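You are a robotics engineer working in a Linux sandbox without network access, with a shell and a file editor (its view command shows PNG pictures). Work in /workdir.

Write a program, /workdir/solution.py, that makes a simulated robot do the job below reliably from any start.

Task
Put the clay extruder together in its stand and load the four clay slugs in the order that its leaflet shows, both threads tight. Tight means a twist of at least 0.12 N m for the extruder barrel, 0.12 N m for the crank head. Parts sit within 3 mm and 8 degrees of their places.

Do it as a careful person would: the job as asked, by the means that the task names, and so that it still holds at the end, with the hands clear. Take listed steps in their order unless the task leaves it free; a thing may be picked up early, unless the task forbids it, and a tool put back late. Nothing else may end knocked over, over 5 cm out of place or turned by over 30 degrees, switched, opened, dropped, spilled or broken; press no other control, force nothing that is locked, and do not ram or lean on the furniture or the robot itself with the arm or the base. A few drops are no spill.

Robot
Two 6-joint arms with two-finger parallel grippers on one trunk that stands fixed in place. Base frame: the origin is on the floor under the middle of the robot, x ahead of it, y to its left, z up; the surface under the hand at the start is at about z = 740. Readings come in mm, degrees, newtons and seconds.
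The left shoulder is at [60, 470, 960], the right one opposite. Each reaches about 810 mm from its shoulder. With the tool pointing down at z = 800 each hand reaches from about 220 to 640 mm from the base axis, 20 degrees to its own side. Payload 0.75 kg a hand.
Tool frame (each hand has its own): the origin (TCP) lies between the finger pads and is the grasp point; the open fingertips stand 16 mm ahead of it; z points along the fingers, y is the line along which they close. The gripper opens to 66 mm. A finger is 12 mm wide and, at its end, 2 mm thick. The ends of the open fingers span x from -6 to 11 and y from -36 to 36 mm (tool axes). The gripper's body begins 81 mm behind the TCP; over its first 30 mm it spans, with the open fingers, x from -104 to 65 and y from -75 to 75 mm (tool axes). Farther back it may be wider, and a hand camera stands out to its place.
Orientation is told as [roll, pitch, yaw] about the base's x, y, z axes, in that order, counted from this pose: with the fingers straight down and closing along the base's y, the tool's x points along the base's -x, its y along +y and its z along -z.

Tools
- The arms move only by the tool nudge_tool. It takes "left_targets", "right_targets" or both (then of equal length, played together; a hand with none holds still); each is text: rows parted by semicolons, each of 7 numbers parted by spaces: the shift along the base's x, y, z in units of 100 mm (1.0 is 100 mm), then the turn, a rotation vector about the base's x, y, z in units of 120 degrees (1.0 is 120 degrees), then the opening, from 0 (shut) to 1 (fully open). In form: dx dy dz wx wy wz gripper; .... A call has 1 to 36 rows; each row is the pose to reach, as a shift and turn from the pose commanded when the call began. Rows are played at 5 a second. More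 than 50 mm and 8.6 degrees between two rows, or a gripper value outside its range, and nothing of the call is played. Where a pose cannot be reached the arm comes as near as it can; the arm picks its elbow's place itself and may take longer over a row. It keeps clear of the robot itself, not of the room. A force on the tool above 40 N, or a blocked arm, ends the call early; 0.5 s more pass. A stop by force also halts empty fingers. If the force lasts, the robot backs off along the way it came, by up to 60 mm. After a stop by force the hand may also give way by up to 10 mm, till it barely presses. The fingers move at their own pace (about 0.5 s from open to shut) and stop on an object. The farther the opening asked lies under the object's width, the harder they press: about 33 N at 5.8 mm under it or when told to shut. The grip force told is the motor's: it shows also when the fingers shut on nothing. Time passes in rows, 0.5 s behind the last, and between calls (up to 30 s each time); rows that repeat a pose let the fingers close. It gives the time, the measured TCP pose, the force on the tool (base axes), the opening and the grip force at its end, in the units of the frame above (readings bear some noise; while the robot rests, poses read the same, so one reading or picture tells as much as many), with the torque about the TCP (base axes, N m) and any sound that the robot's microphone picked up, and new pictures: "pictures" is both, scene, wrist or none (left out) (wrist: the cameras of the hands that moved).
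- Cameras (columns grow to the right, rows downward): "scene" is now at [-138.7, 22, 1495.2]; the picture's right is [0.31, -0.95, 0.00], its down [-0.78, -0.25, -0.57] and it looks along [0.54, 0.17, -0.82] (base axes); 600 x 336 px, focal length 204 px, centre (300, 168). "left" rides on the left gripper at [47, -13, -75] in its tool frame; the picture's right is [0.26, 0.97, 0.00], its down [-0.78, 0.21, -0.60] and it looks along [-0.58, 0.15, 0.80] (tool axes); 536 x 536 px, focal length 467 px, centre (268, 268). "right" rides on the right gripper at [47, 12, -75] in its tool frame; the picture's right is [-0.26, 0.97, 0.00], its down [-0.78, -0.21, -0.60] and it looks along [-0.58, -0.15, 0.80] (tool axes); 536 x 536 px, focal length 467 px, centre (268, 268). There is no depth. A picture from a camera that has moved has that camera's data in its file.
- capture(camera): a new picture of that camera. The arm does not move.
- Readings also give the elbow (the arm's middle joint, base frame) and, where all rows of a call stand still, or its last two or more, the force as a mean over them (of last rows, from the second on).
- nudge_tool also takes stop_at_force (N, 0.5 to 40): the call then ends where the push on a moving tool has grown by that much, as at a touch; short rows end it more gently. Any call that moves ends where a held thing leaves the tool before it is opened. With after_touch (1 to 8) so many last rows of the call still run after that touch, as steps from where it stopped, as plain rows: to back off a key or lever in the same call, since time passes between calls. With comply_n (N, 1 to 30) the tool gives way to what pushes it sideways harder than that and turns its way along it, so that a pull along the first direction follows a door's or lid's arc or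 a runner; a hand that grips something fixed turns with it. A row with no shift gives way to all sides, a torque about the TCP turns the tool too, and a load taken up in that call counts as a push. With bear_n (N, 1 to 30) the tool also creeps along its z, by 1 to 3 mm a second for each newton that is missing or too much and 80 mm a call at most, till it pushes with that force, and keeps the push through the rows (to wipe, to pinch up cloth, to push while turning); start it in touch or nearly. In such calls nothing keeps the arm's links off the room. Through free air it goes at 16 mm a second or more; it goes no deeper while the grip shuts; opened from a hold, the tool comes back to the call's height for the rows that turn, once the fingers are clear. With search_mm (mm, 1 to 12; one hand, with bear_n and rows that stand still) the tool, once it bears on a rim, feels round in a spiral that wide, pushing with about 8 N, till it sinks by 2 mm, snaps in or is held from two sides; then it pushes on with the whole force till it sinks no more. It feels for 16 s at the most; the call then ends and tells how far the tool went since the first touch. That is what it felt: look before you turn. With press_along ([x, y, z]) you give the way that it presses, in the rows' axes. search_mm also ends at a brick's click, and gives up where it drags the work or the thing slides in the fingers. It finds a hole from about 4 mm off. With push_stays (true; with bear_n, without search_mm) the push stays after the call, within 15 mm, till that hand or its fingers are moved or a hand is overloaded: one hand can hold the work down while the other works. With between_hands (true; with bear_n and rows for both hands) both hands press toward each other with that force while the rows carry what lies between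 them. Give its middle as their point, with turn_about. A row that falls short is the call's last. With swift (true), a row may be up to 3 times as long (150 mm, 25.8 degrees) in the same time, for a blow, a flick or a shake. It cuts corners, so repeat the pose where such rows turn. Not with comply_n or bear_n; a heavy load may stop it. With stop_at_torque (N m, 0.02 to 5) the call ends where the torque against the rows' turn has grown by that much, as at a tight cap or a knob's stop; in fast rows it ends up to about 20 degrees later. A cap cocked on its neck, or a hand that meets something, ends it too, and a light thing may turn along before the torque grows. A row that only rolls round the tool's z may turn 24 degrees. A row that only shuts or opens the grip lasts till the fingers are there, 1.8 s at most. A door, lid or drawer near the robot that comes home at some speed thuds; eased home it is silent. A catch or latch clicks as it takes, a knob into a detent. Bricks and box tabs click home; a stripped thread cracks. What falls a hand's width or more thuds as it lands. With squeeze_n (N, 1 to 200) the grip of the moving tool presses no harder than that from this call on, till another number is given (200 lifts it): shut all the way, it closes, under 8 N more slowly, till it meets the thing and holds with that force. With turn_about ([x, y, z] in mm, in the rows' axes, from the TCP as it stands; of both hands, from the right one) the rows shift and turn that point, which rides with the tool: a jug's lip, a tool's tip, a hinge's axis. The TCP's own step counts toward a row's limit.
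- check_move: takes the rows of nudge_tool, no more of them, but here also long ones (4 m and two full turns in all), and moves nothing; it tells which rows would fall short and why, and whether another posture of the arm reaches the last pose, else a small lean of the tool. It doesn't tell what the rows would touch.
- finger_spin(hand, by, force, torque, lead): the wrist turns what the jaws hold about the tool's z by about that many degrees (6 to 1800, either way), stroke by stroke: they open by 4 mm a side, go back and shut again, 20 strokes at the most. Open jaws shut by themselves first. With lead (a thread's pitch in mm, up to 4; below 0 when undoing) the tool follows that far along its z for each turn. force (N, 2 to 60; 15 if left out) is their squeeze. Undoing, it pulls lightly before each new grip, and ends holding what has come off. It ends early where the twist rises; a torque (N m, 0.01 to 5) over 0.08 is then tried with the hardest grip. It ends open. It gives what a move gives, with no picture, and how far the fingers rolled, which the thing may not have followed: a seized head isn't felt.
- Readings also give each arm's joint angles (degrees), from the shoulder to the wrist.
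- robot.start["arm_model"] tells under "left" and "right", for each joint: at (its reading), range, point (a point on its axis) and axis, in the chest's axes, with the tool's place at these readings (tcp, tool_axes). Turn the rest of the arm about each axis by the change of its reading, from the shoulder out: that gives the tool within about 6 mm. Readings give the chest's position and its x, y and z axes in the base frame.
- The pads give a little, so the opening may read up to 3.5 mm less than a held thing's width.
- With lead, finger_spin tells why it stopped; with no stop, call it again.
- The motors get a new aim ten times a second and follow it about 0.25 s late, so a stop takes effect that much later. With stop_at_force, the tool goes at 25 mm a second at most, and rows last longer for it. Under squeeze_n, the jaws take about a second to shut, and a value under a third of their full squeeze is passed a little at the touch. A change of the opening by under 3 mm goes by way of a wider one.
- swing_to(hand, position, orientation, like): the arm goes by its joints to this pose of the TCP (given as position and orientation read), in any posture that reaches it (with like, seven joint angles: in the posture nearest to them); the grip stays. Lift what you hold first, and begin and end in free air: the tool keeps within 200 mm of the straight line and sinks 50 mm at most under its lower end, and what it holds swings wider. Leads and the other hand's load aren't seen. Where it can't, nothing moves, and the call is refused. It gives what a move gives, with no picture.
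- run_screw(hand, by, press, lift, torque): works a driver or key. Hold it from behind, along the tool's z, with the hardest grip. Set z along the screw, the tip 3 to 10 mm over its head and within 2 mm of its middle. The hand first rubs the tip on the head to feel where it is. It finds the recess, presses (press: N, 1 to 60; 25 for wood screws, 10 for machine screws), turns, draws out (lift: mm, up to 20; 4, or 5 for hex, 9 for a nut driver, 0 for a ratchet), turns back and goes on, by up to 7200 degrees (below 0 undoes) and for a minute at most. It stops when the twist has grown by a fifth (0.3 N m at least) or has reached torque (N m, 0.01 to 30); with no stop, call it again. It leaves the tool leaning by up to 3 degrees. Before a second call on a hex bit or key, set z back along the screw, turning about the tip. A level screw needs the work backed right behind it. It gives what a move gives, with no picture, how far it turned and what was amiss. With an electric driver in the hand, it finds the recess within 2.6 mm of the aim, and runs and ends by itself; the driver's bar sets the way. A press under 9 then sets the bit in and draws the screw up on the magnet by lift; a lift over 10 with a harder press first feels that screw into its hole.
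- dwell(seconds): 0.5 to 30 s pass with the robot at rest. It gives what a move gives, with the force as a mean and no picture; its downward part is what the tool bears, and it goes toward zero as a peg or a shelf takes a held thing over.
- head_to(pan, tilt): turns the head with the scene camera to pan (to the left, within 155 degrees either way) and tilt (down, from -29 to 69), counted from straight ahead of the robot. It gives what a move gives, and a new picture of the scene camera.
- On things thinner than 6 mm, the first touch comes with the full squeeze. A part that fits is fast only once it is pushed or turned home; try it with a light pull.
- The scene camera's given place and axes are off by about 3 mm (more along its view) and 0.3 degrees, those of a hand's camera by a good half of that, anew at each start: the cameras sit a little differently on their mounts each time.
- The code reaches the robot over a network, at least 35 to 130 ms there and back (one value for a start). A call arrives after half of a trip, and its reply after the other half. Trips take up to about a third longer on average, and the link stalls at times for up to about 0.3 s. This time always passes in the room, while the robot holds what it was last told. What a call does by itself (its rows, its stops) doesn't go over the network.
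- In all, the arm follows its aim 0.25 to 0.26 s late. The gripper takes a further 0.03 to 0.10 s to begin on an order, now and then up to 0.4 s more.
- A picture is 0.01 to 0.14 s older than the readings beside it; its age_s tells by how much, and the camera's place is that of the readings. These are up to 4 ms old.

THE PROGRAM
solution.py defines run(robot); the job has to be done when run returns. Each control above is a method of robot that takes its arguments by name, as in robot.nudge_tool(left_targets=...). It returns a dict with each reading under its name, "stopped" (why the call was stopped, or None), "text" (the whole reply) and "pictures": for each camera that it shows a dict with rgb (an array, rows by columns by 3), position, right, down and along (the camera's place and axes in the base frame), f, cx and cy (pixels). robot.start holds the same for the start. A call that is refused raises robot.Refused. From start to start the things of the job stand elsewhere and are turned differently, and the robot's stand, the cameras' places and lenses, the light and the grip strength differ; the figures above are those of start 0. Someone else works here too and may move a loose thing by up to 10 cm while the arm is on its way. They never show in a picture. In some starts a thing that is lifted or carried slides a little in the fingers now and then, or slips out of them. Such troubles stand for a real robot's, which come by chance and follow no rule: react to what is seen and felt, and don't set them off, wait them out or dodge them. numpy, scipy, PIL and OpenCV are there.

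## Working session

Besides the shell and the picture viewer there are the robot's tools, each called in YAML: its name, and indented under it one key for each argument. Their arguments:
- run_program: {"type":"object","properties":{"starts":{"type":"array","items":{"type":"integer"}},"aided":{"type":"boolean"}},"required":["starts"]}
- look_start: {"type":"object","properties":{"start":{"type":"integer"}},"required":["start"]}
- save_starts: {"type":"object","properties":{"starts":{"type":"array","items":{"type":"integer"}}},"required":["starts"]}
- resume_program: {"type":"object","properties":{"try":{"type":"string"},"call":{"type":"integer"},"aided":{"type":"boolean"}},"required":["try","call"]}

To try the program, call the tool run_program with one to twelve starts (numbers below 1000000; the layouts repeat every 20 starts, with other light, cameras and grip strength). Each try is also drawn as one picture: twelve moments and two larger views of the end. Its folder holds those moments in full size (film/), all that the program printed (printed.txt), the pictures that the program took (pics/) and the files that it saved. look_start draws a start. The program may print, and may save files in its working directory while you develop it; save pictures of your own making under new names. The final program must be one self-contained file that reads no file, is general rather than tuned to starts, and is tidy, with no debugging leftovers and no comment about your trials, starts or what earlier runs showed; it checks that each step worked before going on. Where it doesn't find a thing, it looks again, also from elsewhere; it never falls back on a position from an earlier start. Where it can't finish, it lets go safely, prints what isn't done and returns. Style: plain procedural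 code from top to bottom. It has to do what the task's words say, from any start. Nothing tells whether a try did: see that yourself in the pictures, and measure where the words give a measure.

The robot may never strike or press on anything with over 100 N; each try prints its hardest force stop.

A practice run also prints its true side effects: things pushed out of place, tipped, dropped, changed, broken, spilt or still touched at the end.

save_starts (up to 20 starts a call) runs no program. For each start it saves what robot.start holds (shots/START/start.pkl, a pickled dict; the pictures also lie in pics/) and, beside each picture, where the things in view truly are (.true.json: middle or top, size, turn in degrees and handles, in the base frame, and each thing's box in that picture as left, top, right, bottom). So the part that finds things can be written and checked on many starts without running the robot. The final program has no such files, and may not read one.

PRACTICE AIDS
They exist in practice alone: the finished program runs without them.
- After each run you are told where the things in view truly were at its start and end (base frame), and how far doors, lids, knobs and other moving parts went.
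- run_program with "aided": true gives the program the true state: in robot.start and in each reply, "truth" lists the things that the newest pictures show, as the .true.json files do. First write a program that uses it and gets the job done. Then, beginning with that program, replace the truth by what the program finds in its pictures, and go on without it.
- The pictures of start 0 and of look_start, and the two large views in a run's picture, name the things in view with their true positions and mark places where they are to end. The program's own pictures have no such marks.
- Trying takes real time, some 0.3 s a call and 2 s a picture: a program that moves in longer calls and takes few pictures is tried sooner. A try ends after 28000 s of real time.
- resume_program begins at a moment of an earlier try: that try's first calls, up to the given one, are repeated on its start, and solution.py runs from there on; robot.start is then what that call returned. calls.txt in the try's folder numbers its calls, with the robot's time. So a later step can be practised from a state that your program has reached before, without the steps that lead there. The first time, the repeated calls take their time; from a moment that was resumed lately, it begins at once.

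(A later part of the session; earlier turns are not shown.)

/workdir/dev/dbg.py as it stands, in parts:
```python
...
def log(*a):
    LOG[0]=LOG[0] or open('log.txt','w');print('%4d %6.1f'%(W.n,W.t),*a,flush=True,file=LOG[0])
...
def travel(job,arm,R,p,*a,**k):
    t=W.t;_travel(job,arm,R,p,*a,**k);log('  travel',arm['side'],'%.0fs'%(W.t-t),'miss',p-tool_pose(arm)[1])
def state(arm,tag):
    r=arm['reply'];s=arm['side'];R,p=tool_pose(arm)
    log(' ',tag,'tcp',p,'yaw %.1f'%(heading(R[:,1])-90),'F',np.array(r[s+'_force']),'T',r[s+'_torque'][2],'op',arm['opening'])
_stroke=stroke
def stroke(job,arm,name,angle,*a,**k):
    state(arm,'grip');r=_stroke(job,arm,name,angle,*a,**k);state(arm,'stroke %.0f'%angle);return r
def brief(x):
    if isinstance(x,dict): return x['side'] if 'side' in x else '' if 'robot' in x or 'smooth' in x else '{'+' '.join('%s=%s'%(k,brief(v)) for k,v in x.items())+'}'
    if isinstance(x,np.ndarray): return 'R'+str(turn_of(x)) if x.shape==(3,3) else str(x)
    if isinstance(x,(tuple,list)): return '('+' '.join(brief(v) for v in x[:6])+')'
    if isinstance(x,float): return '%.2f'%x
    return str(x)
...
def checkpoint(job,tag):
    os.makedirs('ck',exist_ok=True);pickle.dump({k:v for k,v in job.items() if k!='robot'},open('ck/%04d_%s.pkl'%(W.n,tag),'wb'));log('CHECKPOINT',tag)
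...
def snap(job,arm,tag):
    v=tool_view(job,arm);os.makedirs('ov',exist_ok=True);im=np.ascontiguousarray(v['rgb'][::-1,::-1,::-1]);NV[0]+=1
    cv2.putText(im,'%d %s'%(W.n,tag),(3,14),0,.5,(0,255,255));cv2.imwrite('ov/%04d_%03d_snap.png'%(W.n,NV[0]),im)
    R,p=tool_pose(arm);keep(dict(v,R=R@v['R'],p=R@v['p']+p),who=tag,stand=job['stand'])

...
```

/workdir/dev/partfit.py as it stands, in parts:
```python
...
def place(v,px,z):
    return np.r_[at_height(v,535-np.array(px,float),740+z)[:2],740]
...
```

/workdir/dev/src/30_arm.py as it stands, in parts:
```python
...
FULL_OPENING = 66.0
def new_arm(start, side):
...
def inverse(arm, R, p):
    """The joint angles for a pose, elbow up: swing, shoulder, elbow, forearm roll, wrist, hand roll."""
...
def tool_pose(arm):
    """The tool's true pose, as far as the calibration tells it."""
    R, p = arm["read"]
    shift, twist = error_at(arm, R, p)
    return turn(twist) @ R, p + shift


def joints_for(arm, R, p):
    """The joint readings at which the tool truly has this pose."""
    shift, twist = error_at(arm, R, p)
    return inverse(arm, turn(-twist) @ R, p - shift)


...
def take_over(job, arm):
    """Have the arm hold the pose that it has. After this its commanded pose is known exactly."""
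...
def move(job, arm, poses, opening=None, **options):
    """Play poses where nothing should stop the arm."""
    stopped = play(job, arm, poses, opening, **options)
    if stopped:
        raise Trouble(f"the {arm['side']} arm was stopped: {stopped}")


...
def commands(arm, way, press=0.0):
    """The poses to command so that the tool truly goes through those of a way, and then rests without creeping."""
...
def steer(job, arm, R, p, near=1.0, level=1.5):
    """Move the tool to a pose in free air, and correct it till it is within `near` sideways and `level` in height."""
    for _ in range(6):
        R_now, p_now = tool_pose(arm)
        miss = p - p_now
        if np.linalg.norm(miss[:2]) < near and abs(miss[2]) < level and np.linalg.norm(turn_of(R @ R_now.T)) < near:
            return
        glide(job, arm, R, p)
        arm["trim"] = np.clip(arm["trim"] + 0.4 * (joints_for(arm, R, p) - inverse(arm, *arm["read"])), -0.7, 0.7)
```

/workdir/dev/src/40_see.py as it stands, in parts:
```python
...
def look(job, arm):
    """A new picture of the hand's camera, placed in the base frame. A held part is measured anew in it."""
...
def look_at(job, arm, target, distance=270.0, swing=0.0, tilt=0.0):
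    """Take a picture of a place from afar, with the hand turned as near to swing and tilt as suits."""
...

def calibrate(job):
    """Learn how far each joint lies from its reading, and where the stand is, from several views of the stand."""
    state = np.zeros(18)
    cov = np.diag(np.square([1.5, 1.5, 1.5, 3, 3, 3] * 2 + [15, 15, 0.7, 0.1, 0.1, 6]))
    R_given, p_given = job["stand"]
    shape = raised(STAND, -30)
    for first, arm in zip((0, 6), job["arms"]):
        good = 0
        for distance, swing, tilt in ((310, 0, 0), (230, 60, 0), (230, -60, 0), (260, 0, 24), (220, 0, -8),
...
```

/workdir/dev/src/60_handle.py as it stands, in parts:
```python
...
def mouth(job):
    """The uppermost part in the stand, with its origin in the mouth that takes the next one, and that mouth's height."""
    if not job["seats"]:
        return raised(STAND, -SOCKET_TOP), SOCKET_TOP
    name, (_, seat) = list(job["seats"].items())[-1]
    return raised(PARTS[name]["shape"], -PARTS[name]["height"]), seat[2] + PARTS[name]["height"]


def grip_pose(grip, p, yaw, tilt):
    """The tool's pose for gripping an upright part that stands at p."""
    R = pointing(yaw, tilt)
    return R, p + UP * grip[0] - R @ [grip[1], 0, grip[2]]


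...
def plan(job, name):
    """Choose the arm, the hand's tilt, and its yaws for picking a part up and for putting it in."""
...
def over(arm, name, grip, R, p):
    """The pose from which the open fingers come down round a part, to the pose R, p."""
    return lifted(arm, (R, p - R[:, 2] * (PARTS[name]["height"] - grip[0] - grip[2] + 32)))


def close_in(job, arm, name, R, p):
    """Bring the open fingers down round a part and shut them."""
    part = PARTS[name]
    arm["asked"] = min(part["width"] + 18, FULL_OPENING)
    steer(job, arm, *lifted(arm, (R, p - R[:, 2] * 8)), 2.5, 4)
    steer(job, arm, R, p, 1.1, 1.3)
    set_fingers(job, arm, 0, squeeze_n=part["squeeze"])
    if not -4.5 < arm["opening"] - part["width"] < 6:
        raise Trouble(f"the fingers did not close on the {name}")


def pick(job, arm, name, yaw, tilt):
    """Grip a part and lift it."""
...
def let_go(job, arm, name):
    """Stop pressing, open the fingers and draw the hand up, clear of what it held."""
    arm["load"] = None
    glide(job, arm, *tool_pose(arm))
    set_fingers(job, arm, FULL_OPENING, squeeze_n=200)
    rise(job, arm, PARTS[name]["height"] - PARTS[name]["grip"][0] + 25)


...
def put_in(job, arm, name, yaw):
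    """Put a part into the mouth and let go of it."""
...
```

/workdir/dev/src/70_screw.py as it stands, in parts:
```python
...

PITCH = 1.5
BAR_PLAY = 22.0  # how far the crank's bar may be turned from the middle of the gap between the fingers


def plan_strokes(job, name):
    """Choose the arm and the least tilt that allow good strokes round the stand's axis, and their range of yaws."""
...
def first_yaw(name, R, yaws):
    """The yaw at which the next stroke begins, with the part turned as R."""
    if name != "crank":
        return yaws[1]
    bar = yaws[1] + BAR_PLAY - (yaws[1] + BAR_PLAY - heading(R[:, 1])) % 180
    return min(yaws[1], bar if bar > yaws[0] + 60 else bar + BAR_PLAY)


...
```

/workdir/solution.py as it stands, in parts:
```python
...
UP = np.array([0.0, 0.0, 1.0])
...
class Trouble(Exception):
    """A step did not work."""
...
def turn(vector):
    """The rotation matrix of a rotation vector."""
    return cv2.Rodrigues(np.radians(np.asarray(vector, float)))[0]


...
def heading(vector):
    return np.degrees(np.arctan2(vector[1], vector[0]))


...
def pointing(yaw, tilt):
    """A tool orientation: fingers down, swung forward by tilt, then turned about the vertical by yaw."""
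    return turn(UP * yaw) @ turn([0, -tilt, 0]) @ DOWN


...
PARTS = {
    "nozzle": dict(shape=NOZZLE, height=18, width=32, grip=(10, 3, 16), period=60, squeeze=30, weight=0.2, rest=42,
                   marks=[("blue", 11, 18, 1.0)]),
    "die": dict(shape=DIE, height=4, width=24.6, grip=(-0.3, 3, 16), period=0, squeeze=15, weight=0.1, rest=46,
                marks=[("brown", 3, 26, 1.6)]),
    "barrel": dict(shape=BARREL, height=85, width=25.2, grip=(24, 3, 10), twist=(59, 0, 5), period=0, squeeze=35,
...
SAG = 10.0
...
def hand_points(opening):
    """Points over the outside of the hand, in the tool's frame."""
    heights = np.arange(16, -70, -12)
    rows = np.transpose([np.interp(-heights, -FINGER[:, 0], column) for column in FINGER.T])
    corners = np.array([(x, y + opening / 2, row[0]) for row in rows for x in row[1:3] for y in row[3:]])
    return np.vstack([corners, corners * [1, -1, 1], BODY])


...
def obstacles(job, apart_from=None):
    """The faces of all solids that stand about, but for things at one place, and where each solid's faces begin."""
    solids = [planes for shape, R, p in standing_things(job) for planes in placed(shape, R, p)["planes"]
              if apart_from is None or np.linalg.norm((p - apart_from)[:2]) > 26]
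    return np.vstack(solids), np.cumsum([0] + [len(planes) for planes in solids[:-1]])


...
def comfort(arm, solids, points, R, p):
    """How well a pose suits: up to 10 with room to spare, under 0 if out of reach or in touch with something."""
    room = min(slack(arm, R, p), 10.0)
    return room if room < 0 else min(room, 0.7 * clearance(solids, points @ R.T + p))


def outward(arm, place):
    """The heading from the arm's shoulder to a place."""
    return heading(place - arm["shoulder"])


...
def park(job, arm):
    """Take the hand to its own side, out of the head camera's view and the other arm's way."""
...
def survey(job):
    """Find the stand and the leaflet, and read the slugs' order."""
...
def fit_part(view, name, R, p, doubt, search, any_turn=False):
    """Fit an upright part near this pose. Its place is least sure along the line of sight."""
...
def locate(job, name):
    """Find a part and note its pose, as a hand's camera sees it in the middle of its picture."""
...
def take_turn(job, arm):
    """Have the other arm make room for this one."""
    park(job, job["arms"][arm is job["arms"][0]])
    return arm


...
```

```bash
cd /workdir; python3 - <<'E'
import re
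def sub(f,a,b):
    s=open(f).read();assert s.count(a)==1,(f,a,s.count(a));open(f,'w').write(s.replace(a,b))
sub('dev/src/30_arm.py','''arm["trim"] = np.clip(arm["trim"] + 0.4 * (joints_for(arm, R, p) - inverse(arm, *arm["read"])), -0.7, 0.7)''','''arm["trim"] = arm["trim"] + 0.4 * (joints_for(arm, R, p) - inverse(arm, *arm["read"]))''')
sub('dev/src/60_handle.py','''def close_in(job, arm, name, R, p):
    """Bring the open fingers down round a part and shut them."""''','''def close_in(job, arm, name, R, p, level=1.3):
    """Bring the open fingers down round a part, to within `level` of this pose's height, and shut them."""''')
sub('dev/src/60_handle.py','steer(job, arm, R, p, 1.1, 1.3)','steer(job, arm, R, p, 1.1, level)')
s=open('dev/src/70_screw.py').read()
s=s[:s.index('def stroke(')].replace('PITCH = 1.5\n','PITCH = 1.5\nTIGHT = 0.23  # N m as felt: well over the 0.12 that is asked, and well under what the pads can hold\n')+'''def twist_felt(arm):
    """The twist that resists a clockwise turn, from the torque about the tool's own axis."""
    axis = arm["read"][0][:, 2]
    return np.dot(arm["reply"][arm["side"] + "_torque"], axis) / axis[2]


def stroke(job, arm, name, angle):
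    """Turn the gripped part clockwise in small steps, bearing down on it. Gives the twist at which it ended."""
    R, p = tool_pose(arm)
    axis = p + R @ [PARTS[name]["twist"][1], 0, PARTS[name]["twist"][2]]
    way = [(turn(-UP * turned) @ R, axis + turn(-UP * turned) @ (p - axis) - UP * PITCH * turned / 360)
           for turned in np.arange(0, angle + 1, 4)]
    rows, twist = commands(arm, way, 3.0)[:-2], 0.0
    while rows and twist < TIGHT:
        count = 2 if twist < TIGHT / 2 else 1
        move(job, arm, rows[:count])
        del rows[:count]
        if twist_felt(arm) > TIGHT / 2:
            move(job, arm, [arm["aim"]] * 4)
        twist = twist_felt(arm)
    return twist


def screw(job, name):
    """Screw a part that rests on its thread home, stroke by stroke."""
    part = PARTS[name]
    arm, tilt, yaws = plan_strokes(job, name)
    take_turn(job, arm)
    R_stand, p_stand = job["stand"]
    R, foot = R_stand @ job["seats"][name][0], p_stand + job["seats"][name][1]
    for _ in range(30):
        travel(job, arm, *over(arm, name, part["twist"], *grip_pose(part["twist"], foot, first_yaw(name, R, yaws), tilt)),
               FULL_OPENING)
        fit = fit_part(look(job, arm), name, R, foot, 3, 16, any_turn=True)
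        if fit["share"] < 0.5:
            raise Trouble(f"the {name} doesn't stand in the stand as it should")
        R, foot = fit["R"], fit["p"]
        yaw = first_yaw(name, R, yaws)
        close_in(job, arm, name, *grip_pose(part["twist"], foot, yaw, tilt), 3.0)
        twist = stroke(job, arm, name, yaw - yaws[0])
        R = turn(UP * (heading(tool_pose(arm)[0][:, 1]) - 90 - yaw)) @ R
        job["seats"][name] = R_stand.T @ R, UP * part["seat" if twist >= TIGHT else "rest"]
        let_go(job, arm, name)
        if twist >= TIGHT:
            return arm
    raise Trouble(f"the {name} does not get tight")
'''
open('dev/src/70_screw.py','w').write(s)
s=open('dev/src/40_see.py').read()
s=s.replace('''def calibrate(job):''','''def look_down(job, arm, target):
    """Take a picture from straight above a place."""
    solids, points = obstacles(job), hand_points(FULL_OPENING)
    choices = []
    for turned, tilted in itertools.product(range(-160, 161, 20), (-16, -24, -32)):
        R = pointing(outward(arm, target) + turned, tilted)
        p = target + UP * 140 - R @ arm["camera"][1]
        choices.append((comfort(arm, solids, points, R, p - UP * SAG) - abs(turned) / 100, R, p))
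    _, R, p = max(choices, key=lambda choice: choice[0])
    travel(job, arm, R, p, FULL_OPENING)
    return look(job, arm)


def calibrate(job):''')
open('dev/src/40_see.py','w').write(s)
sub('dev/dbg.py','''    state(arm,'grip');r=_stroke(job,arm,name,angle,*a,**k);state(arm,'stroke %.0f'%angle);return r''','''    state(arm,'grip');out=[];p0=tool_pose(arm)[1];y0=heading(tool_pose(arm)[0][:,1]);tw=PARTS[name]['twist'];dev=[]
    def ax(): R,p=tool_pose(arm);return p+R@[tw[1],0,tw[2]]
    a0=ax()
    def note(): out.append('%.0f'%(100*twist_felt(arm)));dev.append(ax()-a0)
    TR[0]=note
    try: r=_stroke(job,arm,name,angle,*a,**k)
    finally:
        TR[0]=None;log('  twists',' '.join(out))
    log('  stroke %.0f turned %.0f'%(angle,(y0-heading(tool_pose(arm)[0][:,1]))%360),'dev',np.min(dev,0),np.max(dev,0),'op',arm['opening']);return r''')
open('dev/e1.py','w').write('''def side(job,arm,tag):
    h=mouth(job)[1]
    look_at(job,arm,job['stand'][1]+UP*(h-15 if tag!='crank' else 135),200,0,16);snap(job,arm,tag+' side')
def do(job,name):
    checkpoint(job,name)
    for attempt in range(3):
        try:
            locate(job,name);c=plan(job,name);arm=take_turn(job,c['arm'])
            pick(job,arm,name,c['pick_yaw'],c['tilt']);break
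        except Trouble as e:
            log('RETRY',e)
            for a in job['arms']:
                if a['opening']<60: let_go(job,a,name)
    put_in(job,arm,name,c['put_yaw'])
    if name in('nozzle','die','barrel','piston','crank'): side(job,arm,name)
    if name not in('nozzle','barrel','crank'):
        look_down(job,arm,job['stand'][1]+UP*mouth(job)[1]);snap(job,arm,name+' down')
    if 'seat' in PARTS[name]:
        checkpoint(job,name+'_in');arm=screw(job,name);side(job,arm,name)
@guarded
def run(robot):
    job=dict(robot=robot,arms=[new_arm(robot.start,s) for s in('left','right')],stand=None,places={},seats={},clutter=[])
    for arm in job['arms']: take_over(job,arm)
    survey(job);log('stand',brief(job['stand']),job['order'])
    calibrate(job);log('stand',brief(job['stand']),[a['offsets'] for a in job['arms']],[brief(a['camera']) for a in job['arms']])
    for name in('crank','barrel'): locate(job,name)
    for name in('nozzle','die','barrel',*job['order'],'piston','crank'): do(job,name)
    for arm in job['arms']: park(job,arm)
''')
E
python3 dev/build.py dev/dbg.py dev/e1.py; python3 -c "
import ast;ast.parse(open('/workdir/solution.py').read())"
```

```text
1301 lines
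```

run_program:
  starts: [0,3,11,2]

```text
start 0: the program ran to its end; ended at 150 s after 49 calls; force stops 1, the hardest at 40 N; side effects: ex head is still touched; picture: runs/019_start0/film.png
truly, at the start (base frame, mm): extruder nozzle middle [539.0, 13.0, 749.0], turned 169.0 degrees; die disc middle [497.0, -235.0, 757.0], turned -88.0 degrees; purple clay slug middle [379.0, -153.0, 747.0], turned -7.0 degrees; white clay slug middle [370.0, 121.0, 747.0], turned -46.0 degrees; black clay slug middle [413.0, 156.0, 747.0], turned -100.0 degrees; extruder barrel middle [552.0, -161.0, 783.0], turned -97.0 degrees; crank head middle [485.0, 137.0, 779.0], turned 54.0 degrees; extruder stand middle [425.0, -15.0, 765.0], turned -90.0 degrees; label middle [393.0, 323.0, 802.0], turned -90.0 degrees; die rest middle [497.0, -235.0, 747.0], turned -88.0 degrees; oval teal stone middle [365.0, -335.0, 745.0], turned -90.0 degrees; label stand middle [395.0, 323.0, 771.0], turned -90.0 degrees; small daisy stone middle [330.0, -382.0, 745.0], turned -70.0 degrees; purple teardrop stone middle [398.0, -384.0, 745.0], turned -115.0 degrees; pink mailer right inner wall middle [343.0, 413.0, 741.0], turned to -0.0 degrees (shut 90.0, open 0.0); extruder leaflet middle [696.0, 1.0, 873.0], turned -93.0 degrees
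truly, at the end (base frame, mm): extruder nozzle middle [539.0, 13.0, 749.0], turned 169.0 degrees; extruder barrel middle [552.0, -161.0, 783.0], turned -97.0 degrees; crank head middle [490.0, 122.0, 783.0], turned 53.0 degrees; extruder stand middle [425.0, -15.0, 765.0], turned -90.0 degrees; extruder leaflet middle [696.0, 1.0, 873.0], turned -93.0 degrees; die rest middle [497.0, -235.0, 747.0], turned -88.0 degrees; brass necklace middle [394.0, -540.0, 753.0], turned -90.0 degrees; small daisy stone middle [330.0, -382.0, 745.0], turned -70.0 degrees; setting pad middle [395.0, -540.0, 745.0], turned -90.0 degrees; purple teardrop stone middle [398.0, -384.0, 745.0], turned -115.0 degrees; oval teal stone middle [365.0, -335.0, 745.0], turned -90.0 degrees; square pink stone middle [465.0, -382.0, 745.0], turned -80.0 degrees; round yellow stone middle [430.0, -335.0, 745.0], turned -105.0 degrees; label stand middle [395.0, 323.0, 771.0], turned -90.0 degrees; label middle [393.0, 323.0, 802.0], turned -90.0 degrees; necklace leaflet middle [664.0, -540.0, 873.0], turned -90.0 degrees
truly, parts that move: pink mailer right inner wall turns from 90 (shut) to 0 (open) degrees: -0 at the start, -0 to -0 on the way, -0 at the end; pink mailer right outer wall turns from 90 (shut) to 0 (open) degrees: -0 at the start, -0 to -0 on the way, -0 at the end; pink mailer right front ear turns from 90 (shut) to 0 (open) degrees: -0 at the start, -0 to -0 on the way, -0 at the end; pink mailer right back ear turns from 90 (shut) to 0 (open) degrees: 0 at the start, 0 to 0 on the way, 0 at the end; pink mailer front wall turns from 90 (shut) to 0 (open) degrees: 0 at the start, 0 to 0 on the way, 0 at the end; pink mailer back wall turns from 90 (shut) to 0 (open) degrees: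 -0 at the start, -0 to -0 on the way, -0 at the end; pink mailer right lid wing turns from 90 (shut) to 0 (open) degrees: 0 at the start, 0 to 0 on the way, 0 at the end
EXC Trouble('the left arm was stopped: out of reach')

start 3: the program ran to its end; ended at 1403 s after 786 calls; force stops 0; side effects: none; picture: runs/019_start3/film.png
truly, at the start (base frame, mm): extruder nozzle middle [605.0, -53.0, 749.0], turned 104.0 degrees; die disc middle [402.0, -212.0, 757.0], turned -95.0 degrees; white clay slug middle [615.0, 21.0, 747.0], turned -88.0 degrees; brass piston middle [526.0, 121.0, 748.0], turned 21.0 degrees; extruder barrel middle [384.0, 6.0, 783.0], turned -38.0 degrees; crank head middle [456.0, 142.0, 779.0], turned 147.0 degrees; label middle [443.0, 323.0, 802.0], turned -90.0 degrees; die rest middle [402.0, -212.0, 747.0], turned -95.0 degrees; label stand middle [445.0, 323.0, 771.0], turned -90.0 degrees; extruder stand middle [475.0, -15.0, 765.0], turned -90.0 degrees; pink mailer right inner wall middle [393.0, 413.0, 741.0], turned to -0.0 degrees (shut 90.0, open 0.0); oval teal stone middle [415.0, -335.0, 745.0], turned -90.0 degrees; pink mailer right wall top middle [393.0, 444.0, 741.0], turned to -0.0 degrees (shut 90.0, open 0.0); small daisy stone middle [380.0, -382.0, 745.0], turned -70.0 degrees; pink mailer right outer wall middle [393.0, 475.0, 741.0], turned to -0.0 degrees (shut 90.0, open 0.0); purple teardrop stone middle [448.0, -384.0, 745.0], turned -115.0 degrees
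truly, at the end (base frame, mm): extruder nozzle middle [475.0, -15.0, 791.0], turned 87.0 degrees; extruder barrel middle [475.0, -15.0, 833.0], turned -47.0 degrees; crank head middle [475.0, -15.0, 905.0], turned -128.0 degrees; pink mailer right front ear middle [315.0, 484.0, 741.0], turned to -0.0 degrees (shut 90.0, open 0.0); pink mailer right outer wall middle [393.0, 475.0, 741.0], turned to -0.0 degrees (shut 90.0, open 0.0); label middle [443.0, 323.0, 802.0], turned -90.0 degrees; pink mailer right inner wall middle [393.0, 413.0, 741.0], turned to -0.0 degrees (shut 90.0, open 0.0); small daisy stone middle [380.0, -382.0, 745.0], turned -70.0 degrees; brass necklace middle [444.0, -540.0, 753.0], turned -90.0 degrees; pink mailer front wall middle [313.0, 585.0, 741.0], turned to 0.0 degrees (shut 90.0, open 0.0); setting pad middle [445.0, -540.0, 745.0], turned -90.0 degrees; pink mailer middle [393.0, 585.0, 741.0], turned -90.0 degrees; pink mailer right back ear middle [471.0, 484.0, 741.0], turned to 0.0 degrees (shut 90.0, open 0.0); purple teardrop stone middle [448.0, -384.0, 745.0], turned -115.0 degrees; label stand middle [445.0, 323.0, 771.0], turned -90.0 degrees; oval teal stone middle [415.0, -335.0, 745.0], turned -90.0 degrees
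truly, parts that move: pink mailer right inner wall turns from 90 (shut) to 0 (open) degrees: -0 at the start, -0 to -0 on the way, -0 at the end; pink mailer right wall top turns from 90 (shut) to 0 (open) degrees: -0 at the start, -0 to -0 on the way, -0 at the end; pink mailer right outer wall turns from 90 (shut) to 0 (open) degrees: -0 at the start, -0 to -0 on the way, -0 at the end; pink mailer right front ear turns from 90 (shut) to 0 (open) degrees: -0 at the start, -0 to -0 on the way, -0 at the end; pink mailer front wall turns from 90 (shut) to 0 (open) degrees: 0 at the start, 0 to 0 on the way, 0 at the end; pink mailer right back ear turns from 90 (shut) to 0 (open) degrees: 0 at the start, 0 to 0 on the way, 0 at the end; pink mailer back wall turns from 90 (shut) to 0 (open) degrees: -0 at the start, -0 to -0 on the way, -0 at the end; pink mailer right lid wing turns from 90 (shut) to 0 (open) degrees: 0 at the start, 0 to 0 on the way, 0 at the end

start 11: the program ran to its end; ended at 743 s after 415 calls; force stops 0; side effects: none; picture: runs/019_start11/film.png
truly, at the start (base frame, mm): extruder nozzle middle [492.0, -127.0, 749.0], turned -9.0 degrees; die disc middle [311.0, -198.0, 757.0], turned -105.0 degrees; purple clay slug middle [279.0, 29.0, 747.0], turned 128.0 degrees; pink clay slug middle [298.0, 93.0, 747.0], turned 103.0 degrees; brass piston middle [490.0, -177.0, 748.0], turned -103.0 degrees; extruder barrel middle [417.0, 118.0, 783.0], turned -132.0 degrees; crank head middle [489.0, 43.0, 779.0], turned -140.0 degrees; die rest middle [311.0, -198.0, 747.0], turned -105.0 degrees; extruder stand middle [375.0, -65.0, 765.0], turned -90.0 degrees; label middle [343.0, 273.0, 802.0], turned -90.0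 degrees; round yellow stone middle [380.0, -385.0, 745.0], turned -105.0 degrees; oval teal stone middle [315.0, -385.0, 745.0], turned -90.0 degrees; extruder leaflet middle [666.0, -114.0, 873.0], turned -96.0 degrees; label stand middle [345.0, 273.0, 771.0], turned -90.0 degrees; purple teardrop stone middle [348.0, -434.0, 745.0], turned -115.0 degrees; square pink stone middle [415.0, -432.0, 745.0], turned -80.0 degrees
truly, at the end (base frame, mm): extruder nozzle middle [375.0, -65.0, 791.0], turned -90.0 degrees; pink clay slug middle [375.0, -65.0, 828.0], turned 91.0 degrees; black clay slug middle [231.0, -101.0, 747.0], turned 128.0 degrees; brass piston middle [490.0, -177.0, 748.0], turned -103.0 degrees; extruder barrel middle [375.0, -65.0, 833.0], turned 175.0 degrees; crank head middle [489.0, 43.0, 779.0], turned -140.0 degrees; die rest middle [311.0, -198.0, 747.0], turned -105.0 degrees; extruder stand middle [375.0, -65.0, 765.0], turned -90.0 degrees; pink mailer right back ear middle [371.0, 434.0, 741.0], turned to 0.0 degrees (shut 90.0, open 0.0); pink mailer right outer wall middle [293.0, 425.0, 741.0], turned to -0.0 degrees (shut 90.0, open 0.0); pink mailer back wall middle [373.0, 535.0, 741.0], turned to -0.0 degrees (shut 90.0, open 0.0); pink mailer middle [293.0, 535.0, 741.0], turned -90.0 degrees; pink mailer right wall top middle [293.0, 394.0, 741.0], turned to -0.0 degrees (shut 90.0, open 0.0); label middle [343.0, 273.0, 802.0], turned -90.0 degrees; pink mailer right inner wall middle [293.0, 363.0, 741.0], turned to -0.0 degrees (shut 90.0, open 0.0); pink mailer right lid wing middle [453.0, 441.0, 741.0], turned to 0.0 degrees (shut 90.0, open 0.0)
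truly, parts that move: pink mailer right back ear turns from 90 (shut) to 0 (open) degrees: 0 at the start, 0 to 0 on the way, 0 at the end; pink mailer right outer wall turns from 90 (shut) to 0 (open) degrees: -0 at the start, -0 to -0 on the way, -0 at the end; pink mailer back wall turns from 90 (shut) to 0 (open) degrees: -0 at the start, -0 to -0 on the way, -0 at the end; pink mailer right inner wall turns from 90 (shut) to 0 (open) degrees: -0 at the start, -0 to -0 on the way, -0 at the end; pink mailer right front ear turns from 90 (shut) to 0 (open) degrees: -0 at the start, -0 to -0 on the way, -0 at the end; pink mailer right lid wing turns from 90 (shut) to 0 (open) degrees: 0 at the start, 0 to 0 on the way, 0 at the end; pink mailer right wall top turns from 90 (shut) to 0 (open) degrees: -0 at the start, -0 to -0 on the way, -0 at the end
EXC TypeError("'NoneType' object is not subscriptable")

start 2: the program ran to its end; ended at 1268 s after 722 calls; force stops 0; side effects: none; picture: runs/019_start2/film.png
truly, at the start (base frame, mm): extruder nozzle middle [534.0, 231.0, 749.0], turned -48.0 degrees; die disc middle [573.0, -113.0, 757.0], turned -110.0 degrees; purple clay slug middle [424.0, 252.0, 747.0], turned -28.0 degrees; white clay slug middle [453.0, 204.0, 747.0], turned -113.0 degrees; pink clay slug middle [302.0, 240.0, 747.0], turned -122.0 degrees; black clay slug middle [385.0, 292.0, 747.0], turned 3.0 degrees; brass piston middle [413.0, -71.0, 748.0], turned 168.0 degrees; extruder barrel middle [351.0, -195.0, 783.0], turned 142.0 degrees; crank head middle [350.0, 110.0, 779.0], turned -121.0 degrees; label middle [443.0, 423.0, 802.0], turned -90.0 degrees; label stand middle [445.0, 423.0, 771.0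], turned -90.0 degrees; extruder stand middle [475.0, 85.0, 765.0], turned -90.0 degrees; pink mailer right inner wall middle [393.0, 513.0, 741.0], turned to -0.0 degrees (shut 90.0, open 0.0); die rest middle [573.0, -113.0, 747.0], turned -110.0 degrees; pink mailer right wall top middle [393.0, 544.0, 741.0], turned to -0.0 degrees (shut 90.0, open 0.0); small daisy stone middle [380.0, -282.0, 745.0], turned -70.0 degrees
truly, at the end (base frame, mm): extruder nozzle middle [475.0, 85.0, 791.0], turned -93.0 degrees; extruder barrel middle [475.0, 85.0, 833.0], turned -150.0 degrees; crank head middle [475.0, 85.0, 905.0], turned -122.0 degrees; label middle [443.0, 423.0, 802.0], turned -90.0 degrees; brass necklace middle [444.0, -440.0, 753.0], turned -90.0 degrees; label stand middle [445.0, 423.0, 771.0], turned -90.0 degrees; pink mailer right inner wall middle [393.0, 513.0, 741.0], turned to -0.0 degrees (shut 90.0, open 0.0); setting pad middle [445.0, -440.0, 745.0], turned -90.0 degrees; pink mailer right wall top middle [393.0, 544.0, 741.0], turned to -0.0 degrees (shut 90.0, open 0.0); pink mailer right front ear middle [315.0, 584.0, 741.0], turned to -0.0 degrees (shut 90.0, open 0.0); pink mailer right outer wall middle [393.0, 575.0, 741.0], turned to -0.0 degrees (shut 90.0, open 0.0); pink mailer right back ear middle [471.0, 584.0, 741.0], turned to 0.0 degrees (shut 90.0, open 0.0); small daisy stone middle [380.0, -282.0, 745.0], turned -70.0 degrees; purple teardrop stone middle [448.0, -284.0, 745.0], turned -115.0 degrees; pink mailer front wall middle [314.0, 685.0, 741.0], turned to 0.0 degrees (shut 90.0, open 0.0); pink mailer middle [393.0, 685.0, 741.0], turned -90.0 degrees
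truly, parts that move: pink mailer right inner wall turns from 90 (shut) to 0 (open) degrees: -0 at the start, -0 to -0 on the way, -0 at the end; pink mailer right wall top turns from 90 (shut) to 0 (open) degrees: -0 at the start, -0 to -0 on the way, -0 at the end; pink mailer right front ear turns from 90 (shut) to 0 (open) degrees: -0 at the start, -0 to -0 on the way, -0 at the end; pink mailer right outer wall turns from 90 (shut) to 0 (open) degrees: -0 at the start, -0 to -0 on the way, -0 at the end; pink mailer right back ear turns from 90 (shut) to 0 (open) degrees: 0 at the start, 0 to 0 on the way, 0 at the end; pink mailer front wall turns from 90 (shut) to 0 (open) degrees: 0 at the start, 0 to 0 on the way, 0 at the end
```

```bash
cd /workdir; for s in 3 2 11; do echo == $s; grep "twists\|stroke \|plan_strokes" runs/019_start$s/log.txt | sed 's/  */ /g' | cut -c1-200; done
```

```text
== 3
 122 282.1 plan_strokes barrel -> (right 20 (-15.97 112.03))
 144 309.0 twists 0 3 -2 4 -0 1 -1 -4 -3 -7 -8 0 -5 2 -2 2 7
 144 309.0 stroke 128 turned 128 dev [-2.9 -0.9 -1.8] [-0.3 2.2 0.5] op 28.6
 170 346.3 twists -2 7 4 2 1 -3 -1 -3 -0 -3 -3 5 2 2 5 4 9
 170 346.3 stroke 128 turned 128 dev [-1.6 -1. -2.5] [-0.2 1.1 -1.3] op 26.6
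 195 381.7 twists 3 -2 2 -1 -1 -2 -8 -4 -3 -7 -4 -3 -2 -2 5 5 4
 195 381.7 stroke 128 turned 127 dev [-3.1 -1.2 -2.8] [-0.1 2.5 -1.1] op 26.8
 221 417.9 twists 0 -6 1 2 -6 -5 -3 -6 1 -6 -4 -5 -1 0 -3 6 1
 221 417.9 stroke 128 turned 128 dev [-1.3 -0.7 -1.5] [-0.3 1.7 -0.1] op 26.5
 247 454.0 twists 3 0 -3 1 -0 -3 -5 -5 -3 -8 -6 2 1 -0 -2 4 4
 247 454.0 stroke 128 turned 127 dev [-3.6 -1.1 -1.6] [-0.6 3.1 0. ] op 26.7
 273 491.3 twists -1 -3 -6 3 -4 -3 -6 -6 -8 -6 -2 -3 -0 0 2 4 -1
 273 491.3 stroke 128 turned 128 dev [-2.2 -0.7 -1.3] [-0.7 2.2 -0.3] op 26.6
 299 527.3 twists -2 -3 -6 -3 -5 -8 -3 -3 -4 -1 -6 -6 1 5 1 4 -0
 299 527.3 stroke 128 turned 128 dev [-2.1 -0.8 -1.3] [-0.6 2.4 -0.1] op 26.7
 326 564.5 twists -2 -4 -9 -4 -7 -2 -10 -6 -1 -5 -3 3 -2 -0 0 8 9
 326 564.5 stroke 128 turned 127 dev [-3. -0.7 -1.5] [-0.6 3.2 -0. ] op 26.6
 345 594.6 twists -1 12 10 20 15 14 15 55 52
 345 594.6 stroke 128 turned 27 dev [-1.2 0.1 -0.7] [-0.9 0.8 -0.1] op 26.9
 510 953.1 plan_strokes crank -> (right 36 (-23.97 120.03))
 538 996.6 twists -1 -2 0 -0 -2 -1 -2 -5 -4 1 -3 -7 -9 -5 -12 -5 9 9 2
 538 996.6 stroke 144 turned 144 dev [ 0.3 -1.9 -1.7] [ 3.8 0.8 -0.1] op 33.0
 554 1023.3 twists 2 9 7 13 21 8
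 554 1023.3 stroke 33 turned 31 dev [-0.6 0.9 -0.7] [-0.1 1.7 -0.2] op 33.1
 582 1068.3 twists 4 4 1 3 3 -1 7 -7 -6 -7 -9 -9 -6 -11 -10 -9 -8 -1 4
 582 1068.3 stroke 144 turned 144 dev [-1.7 -2.7 -1.9] [ 0.9 -0.1 -0.3] op 33.6
 599 1095.8 twists 2 13 14 7 9 18 20 9
 599 1095.8 stroke 38 turned 36 dev [-0.3 0.5 -0.1] [0.2 1.1 0.1] op 32.7
 629 1142.5 twists 4 -4 -1 2 1 -4 -5 -4 -2 -9 -7 -8 -12 -11 5 -5 -0 4 0
 629 1142.5 stroke 144 turned 144 dev [-0.1 -1.2 -1.9] [ 2.1 0.6 -0.2] op 33.2
 644 1168.3 twists -2 4 3 8 5 10
 644 1168.3 stroke 40 turned 39 dev [ 0.2 0.4 -0.1] [0.5 1. 0.2] op 33.0
 675 1216.5 twists -0 10 -4 1 -9 -10 -5 -10 -6 -4 -6 -8 -11 -4 -7 -8 -5 12 12 10
 675 1216.5 stroke 144 turned 144 dev [-0.1 -0.9 -2.1] [ 2.3 0.6 -0.4] op 32.9
 691 1244.4 twists -1 1 5 16 11 21 21
 691 1244.4 stroke 38 turned 35 dev [-0.5 -0. -0.1] [0. 0.3 0.1] op 33.1
 721 1292.2 twists 2 2 -6 -6 -3 2 -5 -6 -4 -3 -8 -12 -7 -4 -11 2 -1 3 5
 721 1292.2 stroke 144 turned 144 dev [-0.5 -1.8 -2.2] [ 3.1 0.5 -0.3] op 33.4
 737 1318.2 twists 9 -2 3 11 14 14 18 13
 737 1318.2 stroke 39 turned 40 dev [-0.5 0.3 -0.6] [-0.1 0.9 -0.2] op 33.1
 765 1361.8 twists -4 5 2 -1 -8 -1 -3 -5 -0 -7 -2 -13 -10 -11 -13 -11 -6 2 1
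 765 1361.8 stroke 144 turned 144 dev [-1.4 -2. -1.8] [ 1.3 0.2 -0. ] op 33.0
 779 1385.8 twists 3 6 14 10 27 31
 779 1385.8 stroke 36 turned 27 dev [-0.1 0.1 -0.2] [ 0.3 0.4 -0.1] op 33.1
== 2
 122 281.7 plan_strokes barrel -> (left 0 (-196.00 110.00))
 171 347.5 twists 4 5 11 5 10 10 5 10 9 8 7 6 8 7 10 6 9 5 11 8 11 9 10 8 11 14 10 8 6 10 8 8 12 12 13 10 8 8 8 13 8 3 5
 171 347.5 stroke 306 turned 304 dev [-0.8 -0.6 -1.8] [ 0.8 0.4 -0.2] op 26.7
 221 416.8 twists 3 7 6 2 9 9 8 4 5 8 10 10 8 8 6 6 3 6 2 7 6 3 7 7 7 7 10 10 7 9 3 12 5 11 5 7 7 7 6 6
 221 416.8 stroke 306 turned 304 dev [-1.1 -1.1 -4.3] [1.3 1.2 0.1] op 26.8
 274 492.5 twists 11 5 8 6 5 3 9 5 7 9 10 12 6 7 8 8 11 11 8 7 1 2 6 9 6 5 3 7 3 3 13 9 14 8 6 8 8 7 6 8 11 11
 274 492.5 stroke 306 turned 304 dev [-1.5 -1.3 -8.5] [ 2. 1.2 -0.5] op 26.4
 303 540.2 twists 2 9 11 9 6 7 8 7 6 5 2 10 11 7 13 16 13 10 18 23
 303 540.2 stroke 306 turned 127 dev [-1.9 -0.6 -1.1] [-0.3 0.9 0.2] op 26.8
 497 912.4 plan_strokes crank -> (left 0 (-196.00 110.00))
 527 954.3 twists 7 5 5 7 7 9 6 12 7 7 9 6 9 5 8 9 6 12 5 9 11 6
 527 954.3 stroke 153 turned 152 dev [-0.4 -0.3 -1.2] [ 0.3 0.3 -0.1] op 33.0
 561 1006.8 twists 5 9 4 6 8 7 4 6 5 2 4 7 9 5 9 6 9 6 10 7 7 8 12 6
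 561 1006.8 stroke 182 turned 180 dev [-0.5 -0.9 -1.8] [ 0. -0. -0.2] op 32.7
 595 1060.0 twists 9 3 7 9 8 6 6 7 4 5 8 12 8 2 10 5 6 4 2 4 5 9 5 8
 595 1060.0 stroke 182 turned 179 dev [-1.5 -0.2 -0.5] [0.2 2.4 2.7] op 32.7
 630 1112.9 twists 2 7 7 7 4 4 6 3 5 8 5 5 4 5 7 9 5 2 10 4 2 11 10 7
 630 1112.9 stroke 184 turned 184 dev [-1. -0.7 -2.8] [-0.3 1.2 0.8] op 32.7
 663 1164.9 twists 6 6 8 6 7 9 4 8 4 7 11 7 10 9 7 9 11 6 7 9 6 8 11
 663 1164.9 stroke 181 turned 180 dev [-0.5 -0.2 -2.5] [ 1.4 1. -0.1] op 32.9
 697 1218.4 twists 11 7 -1 3 5 3 5 5 8 6 7 8 3 4 7 10 3 6 7 6 4 9 2
 697 1218.4 stroke 182 turned 180 dev [-0.9 -1.4 -2.6] [ 0.2 0.6 -1.1] op 32.8
 715 1254.2 twists 5 14 12 17 18 16 26
 715 1254.2 stroke 183 turned 19 dev [-0. -0.2 -0.4] [ 0. 0.1 -0.3] op 32.7
== 11
 122 274.8 plan_strokes barrel -> (right 0 (-100.60 205.40))
 171 337.9 twists -1 1 -1 7 7 7 10 2 2 3 4 3 5 2 3 4 7 12 -3 2 7 6 11 10 10 8 5 1 -0 6 3 1 5 1 3 6 4 10 9 -1
 171 337.9 stroke 306 turned 304 dev [-2. -1.1 -3.2] [2.7 1.7 1.9] op 26.7
 221 403.4 twists 6 4 10 6 6 4 9 1 3 8 5 8 8 9 6 1 7 7 6 5 12 8 3 8 2 7 7 4 5 -1 4 -2 3 6 8 4 6 6 3 12 7
 221 403.4 stroke 306 turned 304 dev [-3.1 -2.8 -2.8] [1.8 0.6 1.1] op 26.8
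 270 467.4 twists -4 6 10 5 8 9 5 1 3 9 5 4 -0 6 2 4 3 10 6 9 2 8 -1 8 7 11 2 12 4 8 4 1 6 -1 2 3 6 8 1 1
 270 467.4 stroke 306 turned 304 dev [-3.3 -3. -3.2] [ 0.8 1. -0.1] op 26.8
 301 513.9 twists 0 3 1 3 6 3 3 7 5 9 11 7 2 8 18 14 17 14 22 18 25 26
 301 513.9 stroke 306 turned 128 dev [ 0. -1.9 -1.3] [ 1.7 0.3 -0.2] op 27.1
```

View /workdir/runs/019_start3/film.png

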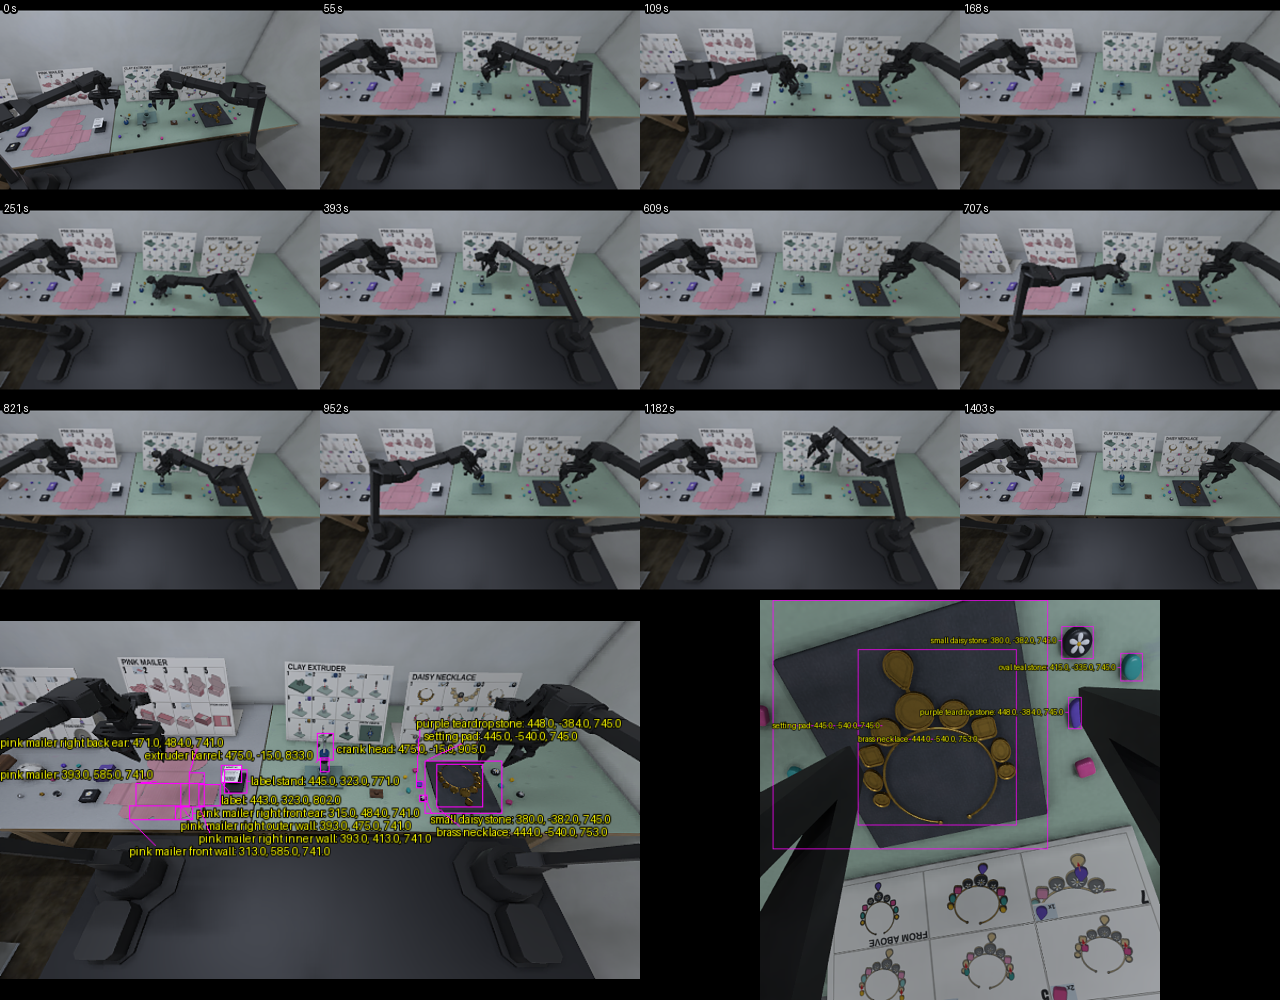

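```bash
cd /workdir; awk '$1>=30' runs/019_start0/log.txt | grep -v "^  File\|^    " | sed 's/  */ /g' | cut -c1-260 | head -50; tail -32 runs/019_start11/log.txt | cut -c1-200
```

```text
 30 101.1 fit fit_part share 0.93 n 136 p [482.6 144.3 736.7] r [ 0. 0.2 54.2] sd [0.6 0.3 1.1 0.2 0.2 0.3] from [476. 144. 740.]
 30 101.1 fit fit_part share 0.59 n 134 p [536.3 21.1 739. ] r [-0. 0. -3.8] sd [1. 1. 1.3 0.3 0.3 0.6] from [538. 20. 740.]
 30 101.1 fit fit_part share 0.36 n 42 p [376.2 45.7 740.1] r [ 0. -0. 15.] sd [0.6 1.3 2.4 0.4 0.5 1.6] from [370. 56. 740.]
 30 101.1 recognise crank -> (R[ 0. 0.2 54.2] [482.6 144.3 736.7])
 30 101.1 locate barrel
 31 110.4 travel left 9s miss [0.5 1.3 0.4]
 32 111.5 look_at right [ 542. -154. 782.5]
 33 115.8 travel right 4s miss [ 1.4 -0.1 -0.6]
 34 116.6 fit fit_part share 0.99 n 145 p [ 551.8 -155.6 742.9] r [ 0.1 0.1 -0. ] sd [0.6 0.3 1. 0.2 0.3 0. ] from [ 574. -148. 740.]
 34 116.6 fit fit_part share 0.99 n 145 p [ 551.8 -155.6 743. ] r [ 0.1 0.1 -0. ] sd [0.6 0.3 1. 0.2 0.3 0. ] from [ 546. -160. 740.]
 34 116.6 fit fit_part share 0.22 n 95 p [ 417.7 -125.9 739.9] r [ 0. -0. 0.] sd [0.7 1.3 2.3 0.5 0.5 0. ] from [ 424. -114. 740.]
 34 116.6 recognise barrel -> (R[ 0.1 0.1 -0. ] [ 551.8 -155.6 742.9])
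 34 116.6 CHECKPOINT nozzle
 34 116.6 locate nozzle
 35 121.7 travel right 5s miss [ 0.9 -1.3 -1.1]
 36 122.7 look_at left [534. 20. 749.]
 37 127.8 travel left 5s miss [-0.6 0.8 2.8]
 38 128.6 fit fit_part share 0.85 n 125 p [539.9 18.8 740.9] r [-0.1 -0. 17.2] sd [0.7 0.4 1.2 0.5 0.5 1.4] from [540. 18. 740.]
 38 128.6 fit fit_part share 0.55 n 127 p [485.5 139. 741.6] r [ 0. -0. 3.8] sd [0.6 0.3 1.4 0.5 0.5 1.5] from [490. 140. 740.]
 38 128.6 fit fit_part share 0.55 n 167 p [421.6 -23.7 741.5] r [ 0.1 0.3 -0.7] sd [0.2 0.5 1. 0.5 0.5 1.1] from [422. -36. 740.]
 38 128.6 recognise nozzle -> (R[-0.1 -0. 17.2] [539.9 18.8 740.9])
 38 128.6 plan nozzle -> {arm=left tilt=40 pick_yaw=-72.79 put_yaw=-89.82 comfort=8.70}
 38 128.6 pick left nozzle -72.79 40
 39 134.5 travel left 6s miss [ -6.9 3.5 -21.2]
 40 135.3 fit fit_part share 0.95 n 230 p [539.5 11.3 745. ] r [-0.1 0.1 19. ] sd [0.1 0.3 0.2 0.2 0.2 0.6] from [539.9 18.8 740.9]
 45 144.7 STOP nudge_tool stopped in row 6 (left hand): the force on the tool passed its limit at 40 N (the readings are from after the stop); the commanded pose is now the measured one
 45 144.7 TEXT nudge_tool stopped in row 6 (left hand): the force on the tool passed its limit at 40 N (the readings are from after the stop); the commanded pose is now the measured one
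 46 145.6 steer 2.5 4 -4.6,-13.9,-29.5/2.4 -11.6,5.4,-28.3/3.2 -3.7,9.6,-28.9/2.9 -4.1,8.0,-28.3/2.6 -6.0,6.8,-27.8/2.4 | lead [0.2 3.4 0.8 0.5 0.2 0. ]
 46 145.6 pick TROUBLE the left arm was stopped: stopped in row 6 (left hand): the force on the tool passed its limit at 40 N (the readings are from after the stop); the commanded pose is now the measured one
 46 145.6 RETRY the left arm was stopped: stopped in row 6 (left hand): the force on the tool passed its limit at 40 N (the readings are from after the stop); the commanded pose is now the measured one
 48 148.7 TEXT nudge_tool left hand out of reach, approached as far as the arm can: row 1 (row 1: the arm can't take that pose from this posture; short by 0.0 mm and 4.0 degrees)
 49 149.6 Traceback (most recent call last):
<run_path>.Trouble: the left arm was stopped: stopped in row 6 (left hand): the force on the tool passed its limit at 40 N (the readings are from after the stop); the commanded pose is now the measured one
During handling of the above exception, another exception occurred:
Traceback (most recent call last):
<run_path>.Trouble: the left arm was stopped: out of reach
 413  739.3   fit fit_part share 0.51 n 33 p [297.4 231.  739.3] r [ 0. -0. -0.] sd [1.5 4.1 2.2 0.5 0.5 0. ] from [300. 236. 740.]
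 413  739.3   recognise   black -> (R[ 0.1 -0.1  0. ] [229.9 -96.3 736.5])
 413  739.3   plan  black -> {arm=right tilt=0 pick_yaw=65.55 put_yaw=52.40 comfort=10.00}
 413  739.3 pick  right black 65.55 0
 414  742.5 TEXT nudge_tool right hand out of reach, approached as far as the arm can: row 5 (row 5: the arm would meet the robot's body; short by 16.0 mm and 0.0 degrees)
 415  743.3 pick TROUBLE the right arm was stopped: out of reach
 415  743.3 RETRY the right arm was stopped: out of reach
 415  743.3 put_in  right black 52.40
 415  743.3 Traceback (most recent call last):
  File "solution.py", line 1258, in run
    try: body(W)
         ~~~~^^^
  File "solution.py", line 1300, in run
    for name in('nozzle','die','barrel',*job['order'],'piston','crank'): do(job,name)
                                                                         ~~^^^^^^^^^^
  File "solution.py", line 1287, in do
    put_in(job,arm,name,c['put_yaw'])
    ~~~~~~^^^^^^^^^^^^^^^^^^^^^^^^^^^
  File "solution.py", line 1224, in g
    try: r=f(*a,**k)
           ~^^^^^^^^
  File "solution.py", line 1058, in put_in
    R_mouth, entry = hover(job, arm, yaw)
                     ~~~~~^^^^^^^^^^^^^^^
  File "solution.py", line 1016, in hover
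    R, p = holding_pose(arm, turn(UP * yaw), entry + turn(UP * yaw) @ [x, y, 16])
           ~~~~~~~~~~~~^^^^^^^^^^^^^^^^^^^^^^^^^^^^^^^^^^^^^^^^^^^^^^^^^^^^^^^^^^
  File "solution.py", line 991, in holding_pose
    up = load["R"][:, 2]
         ~~~~^^^^^
TypeError: 'NoneType' object is not subscriptable
```

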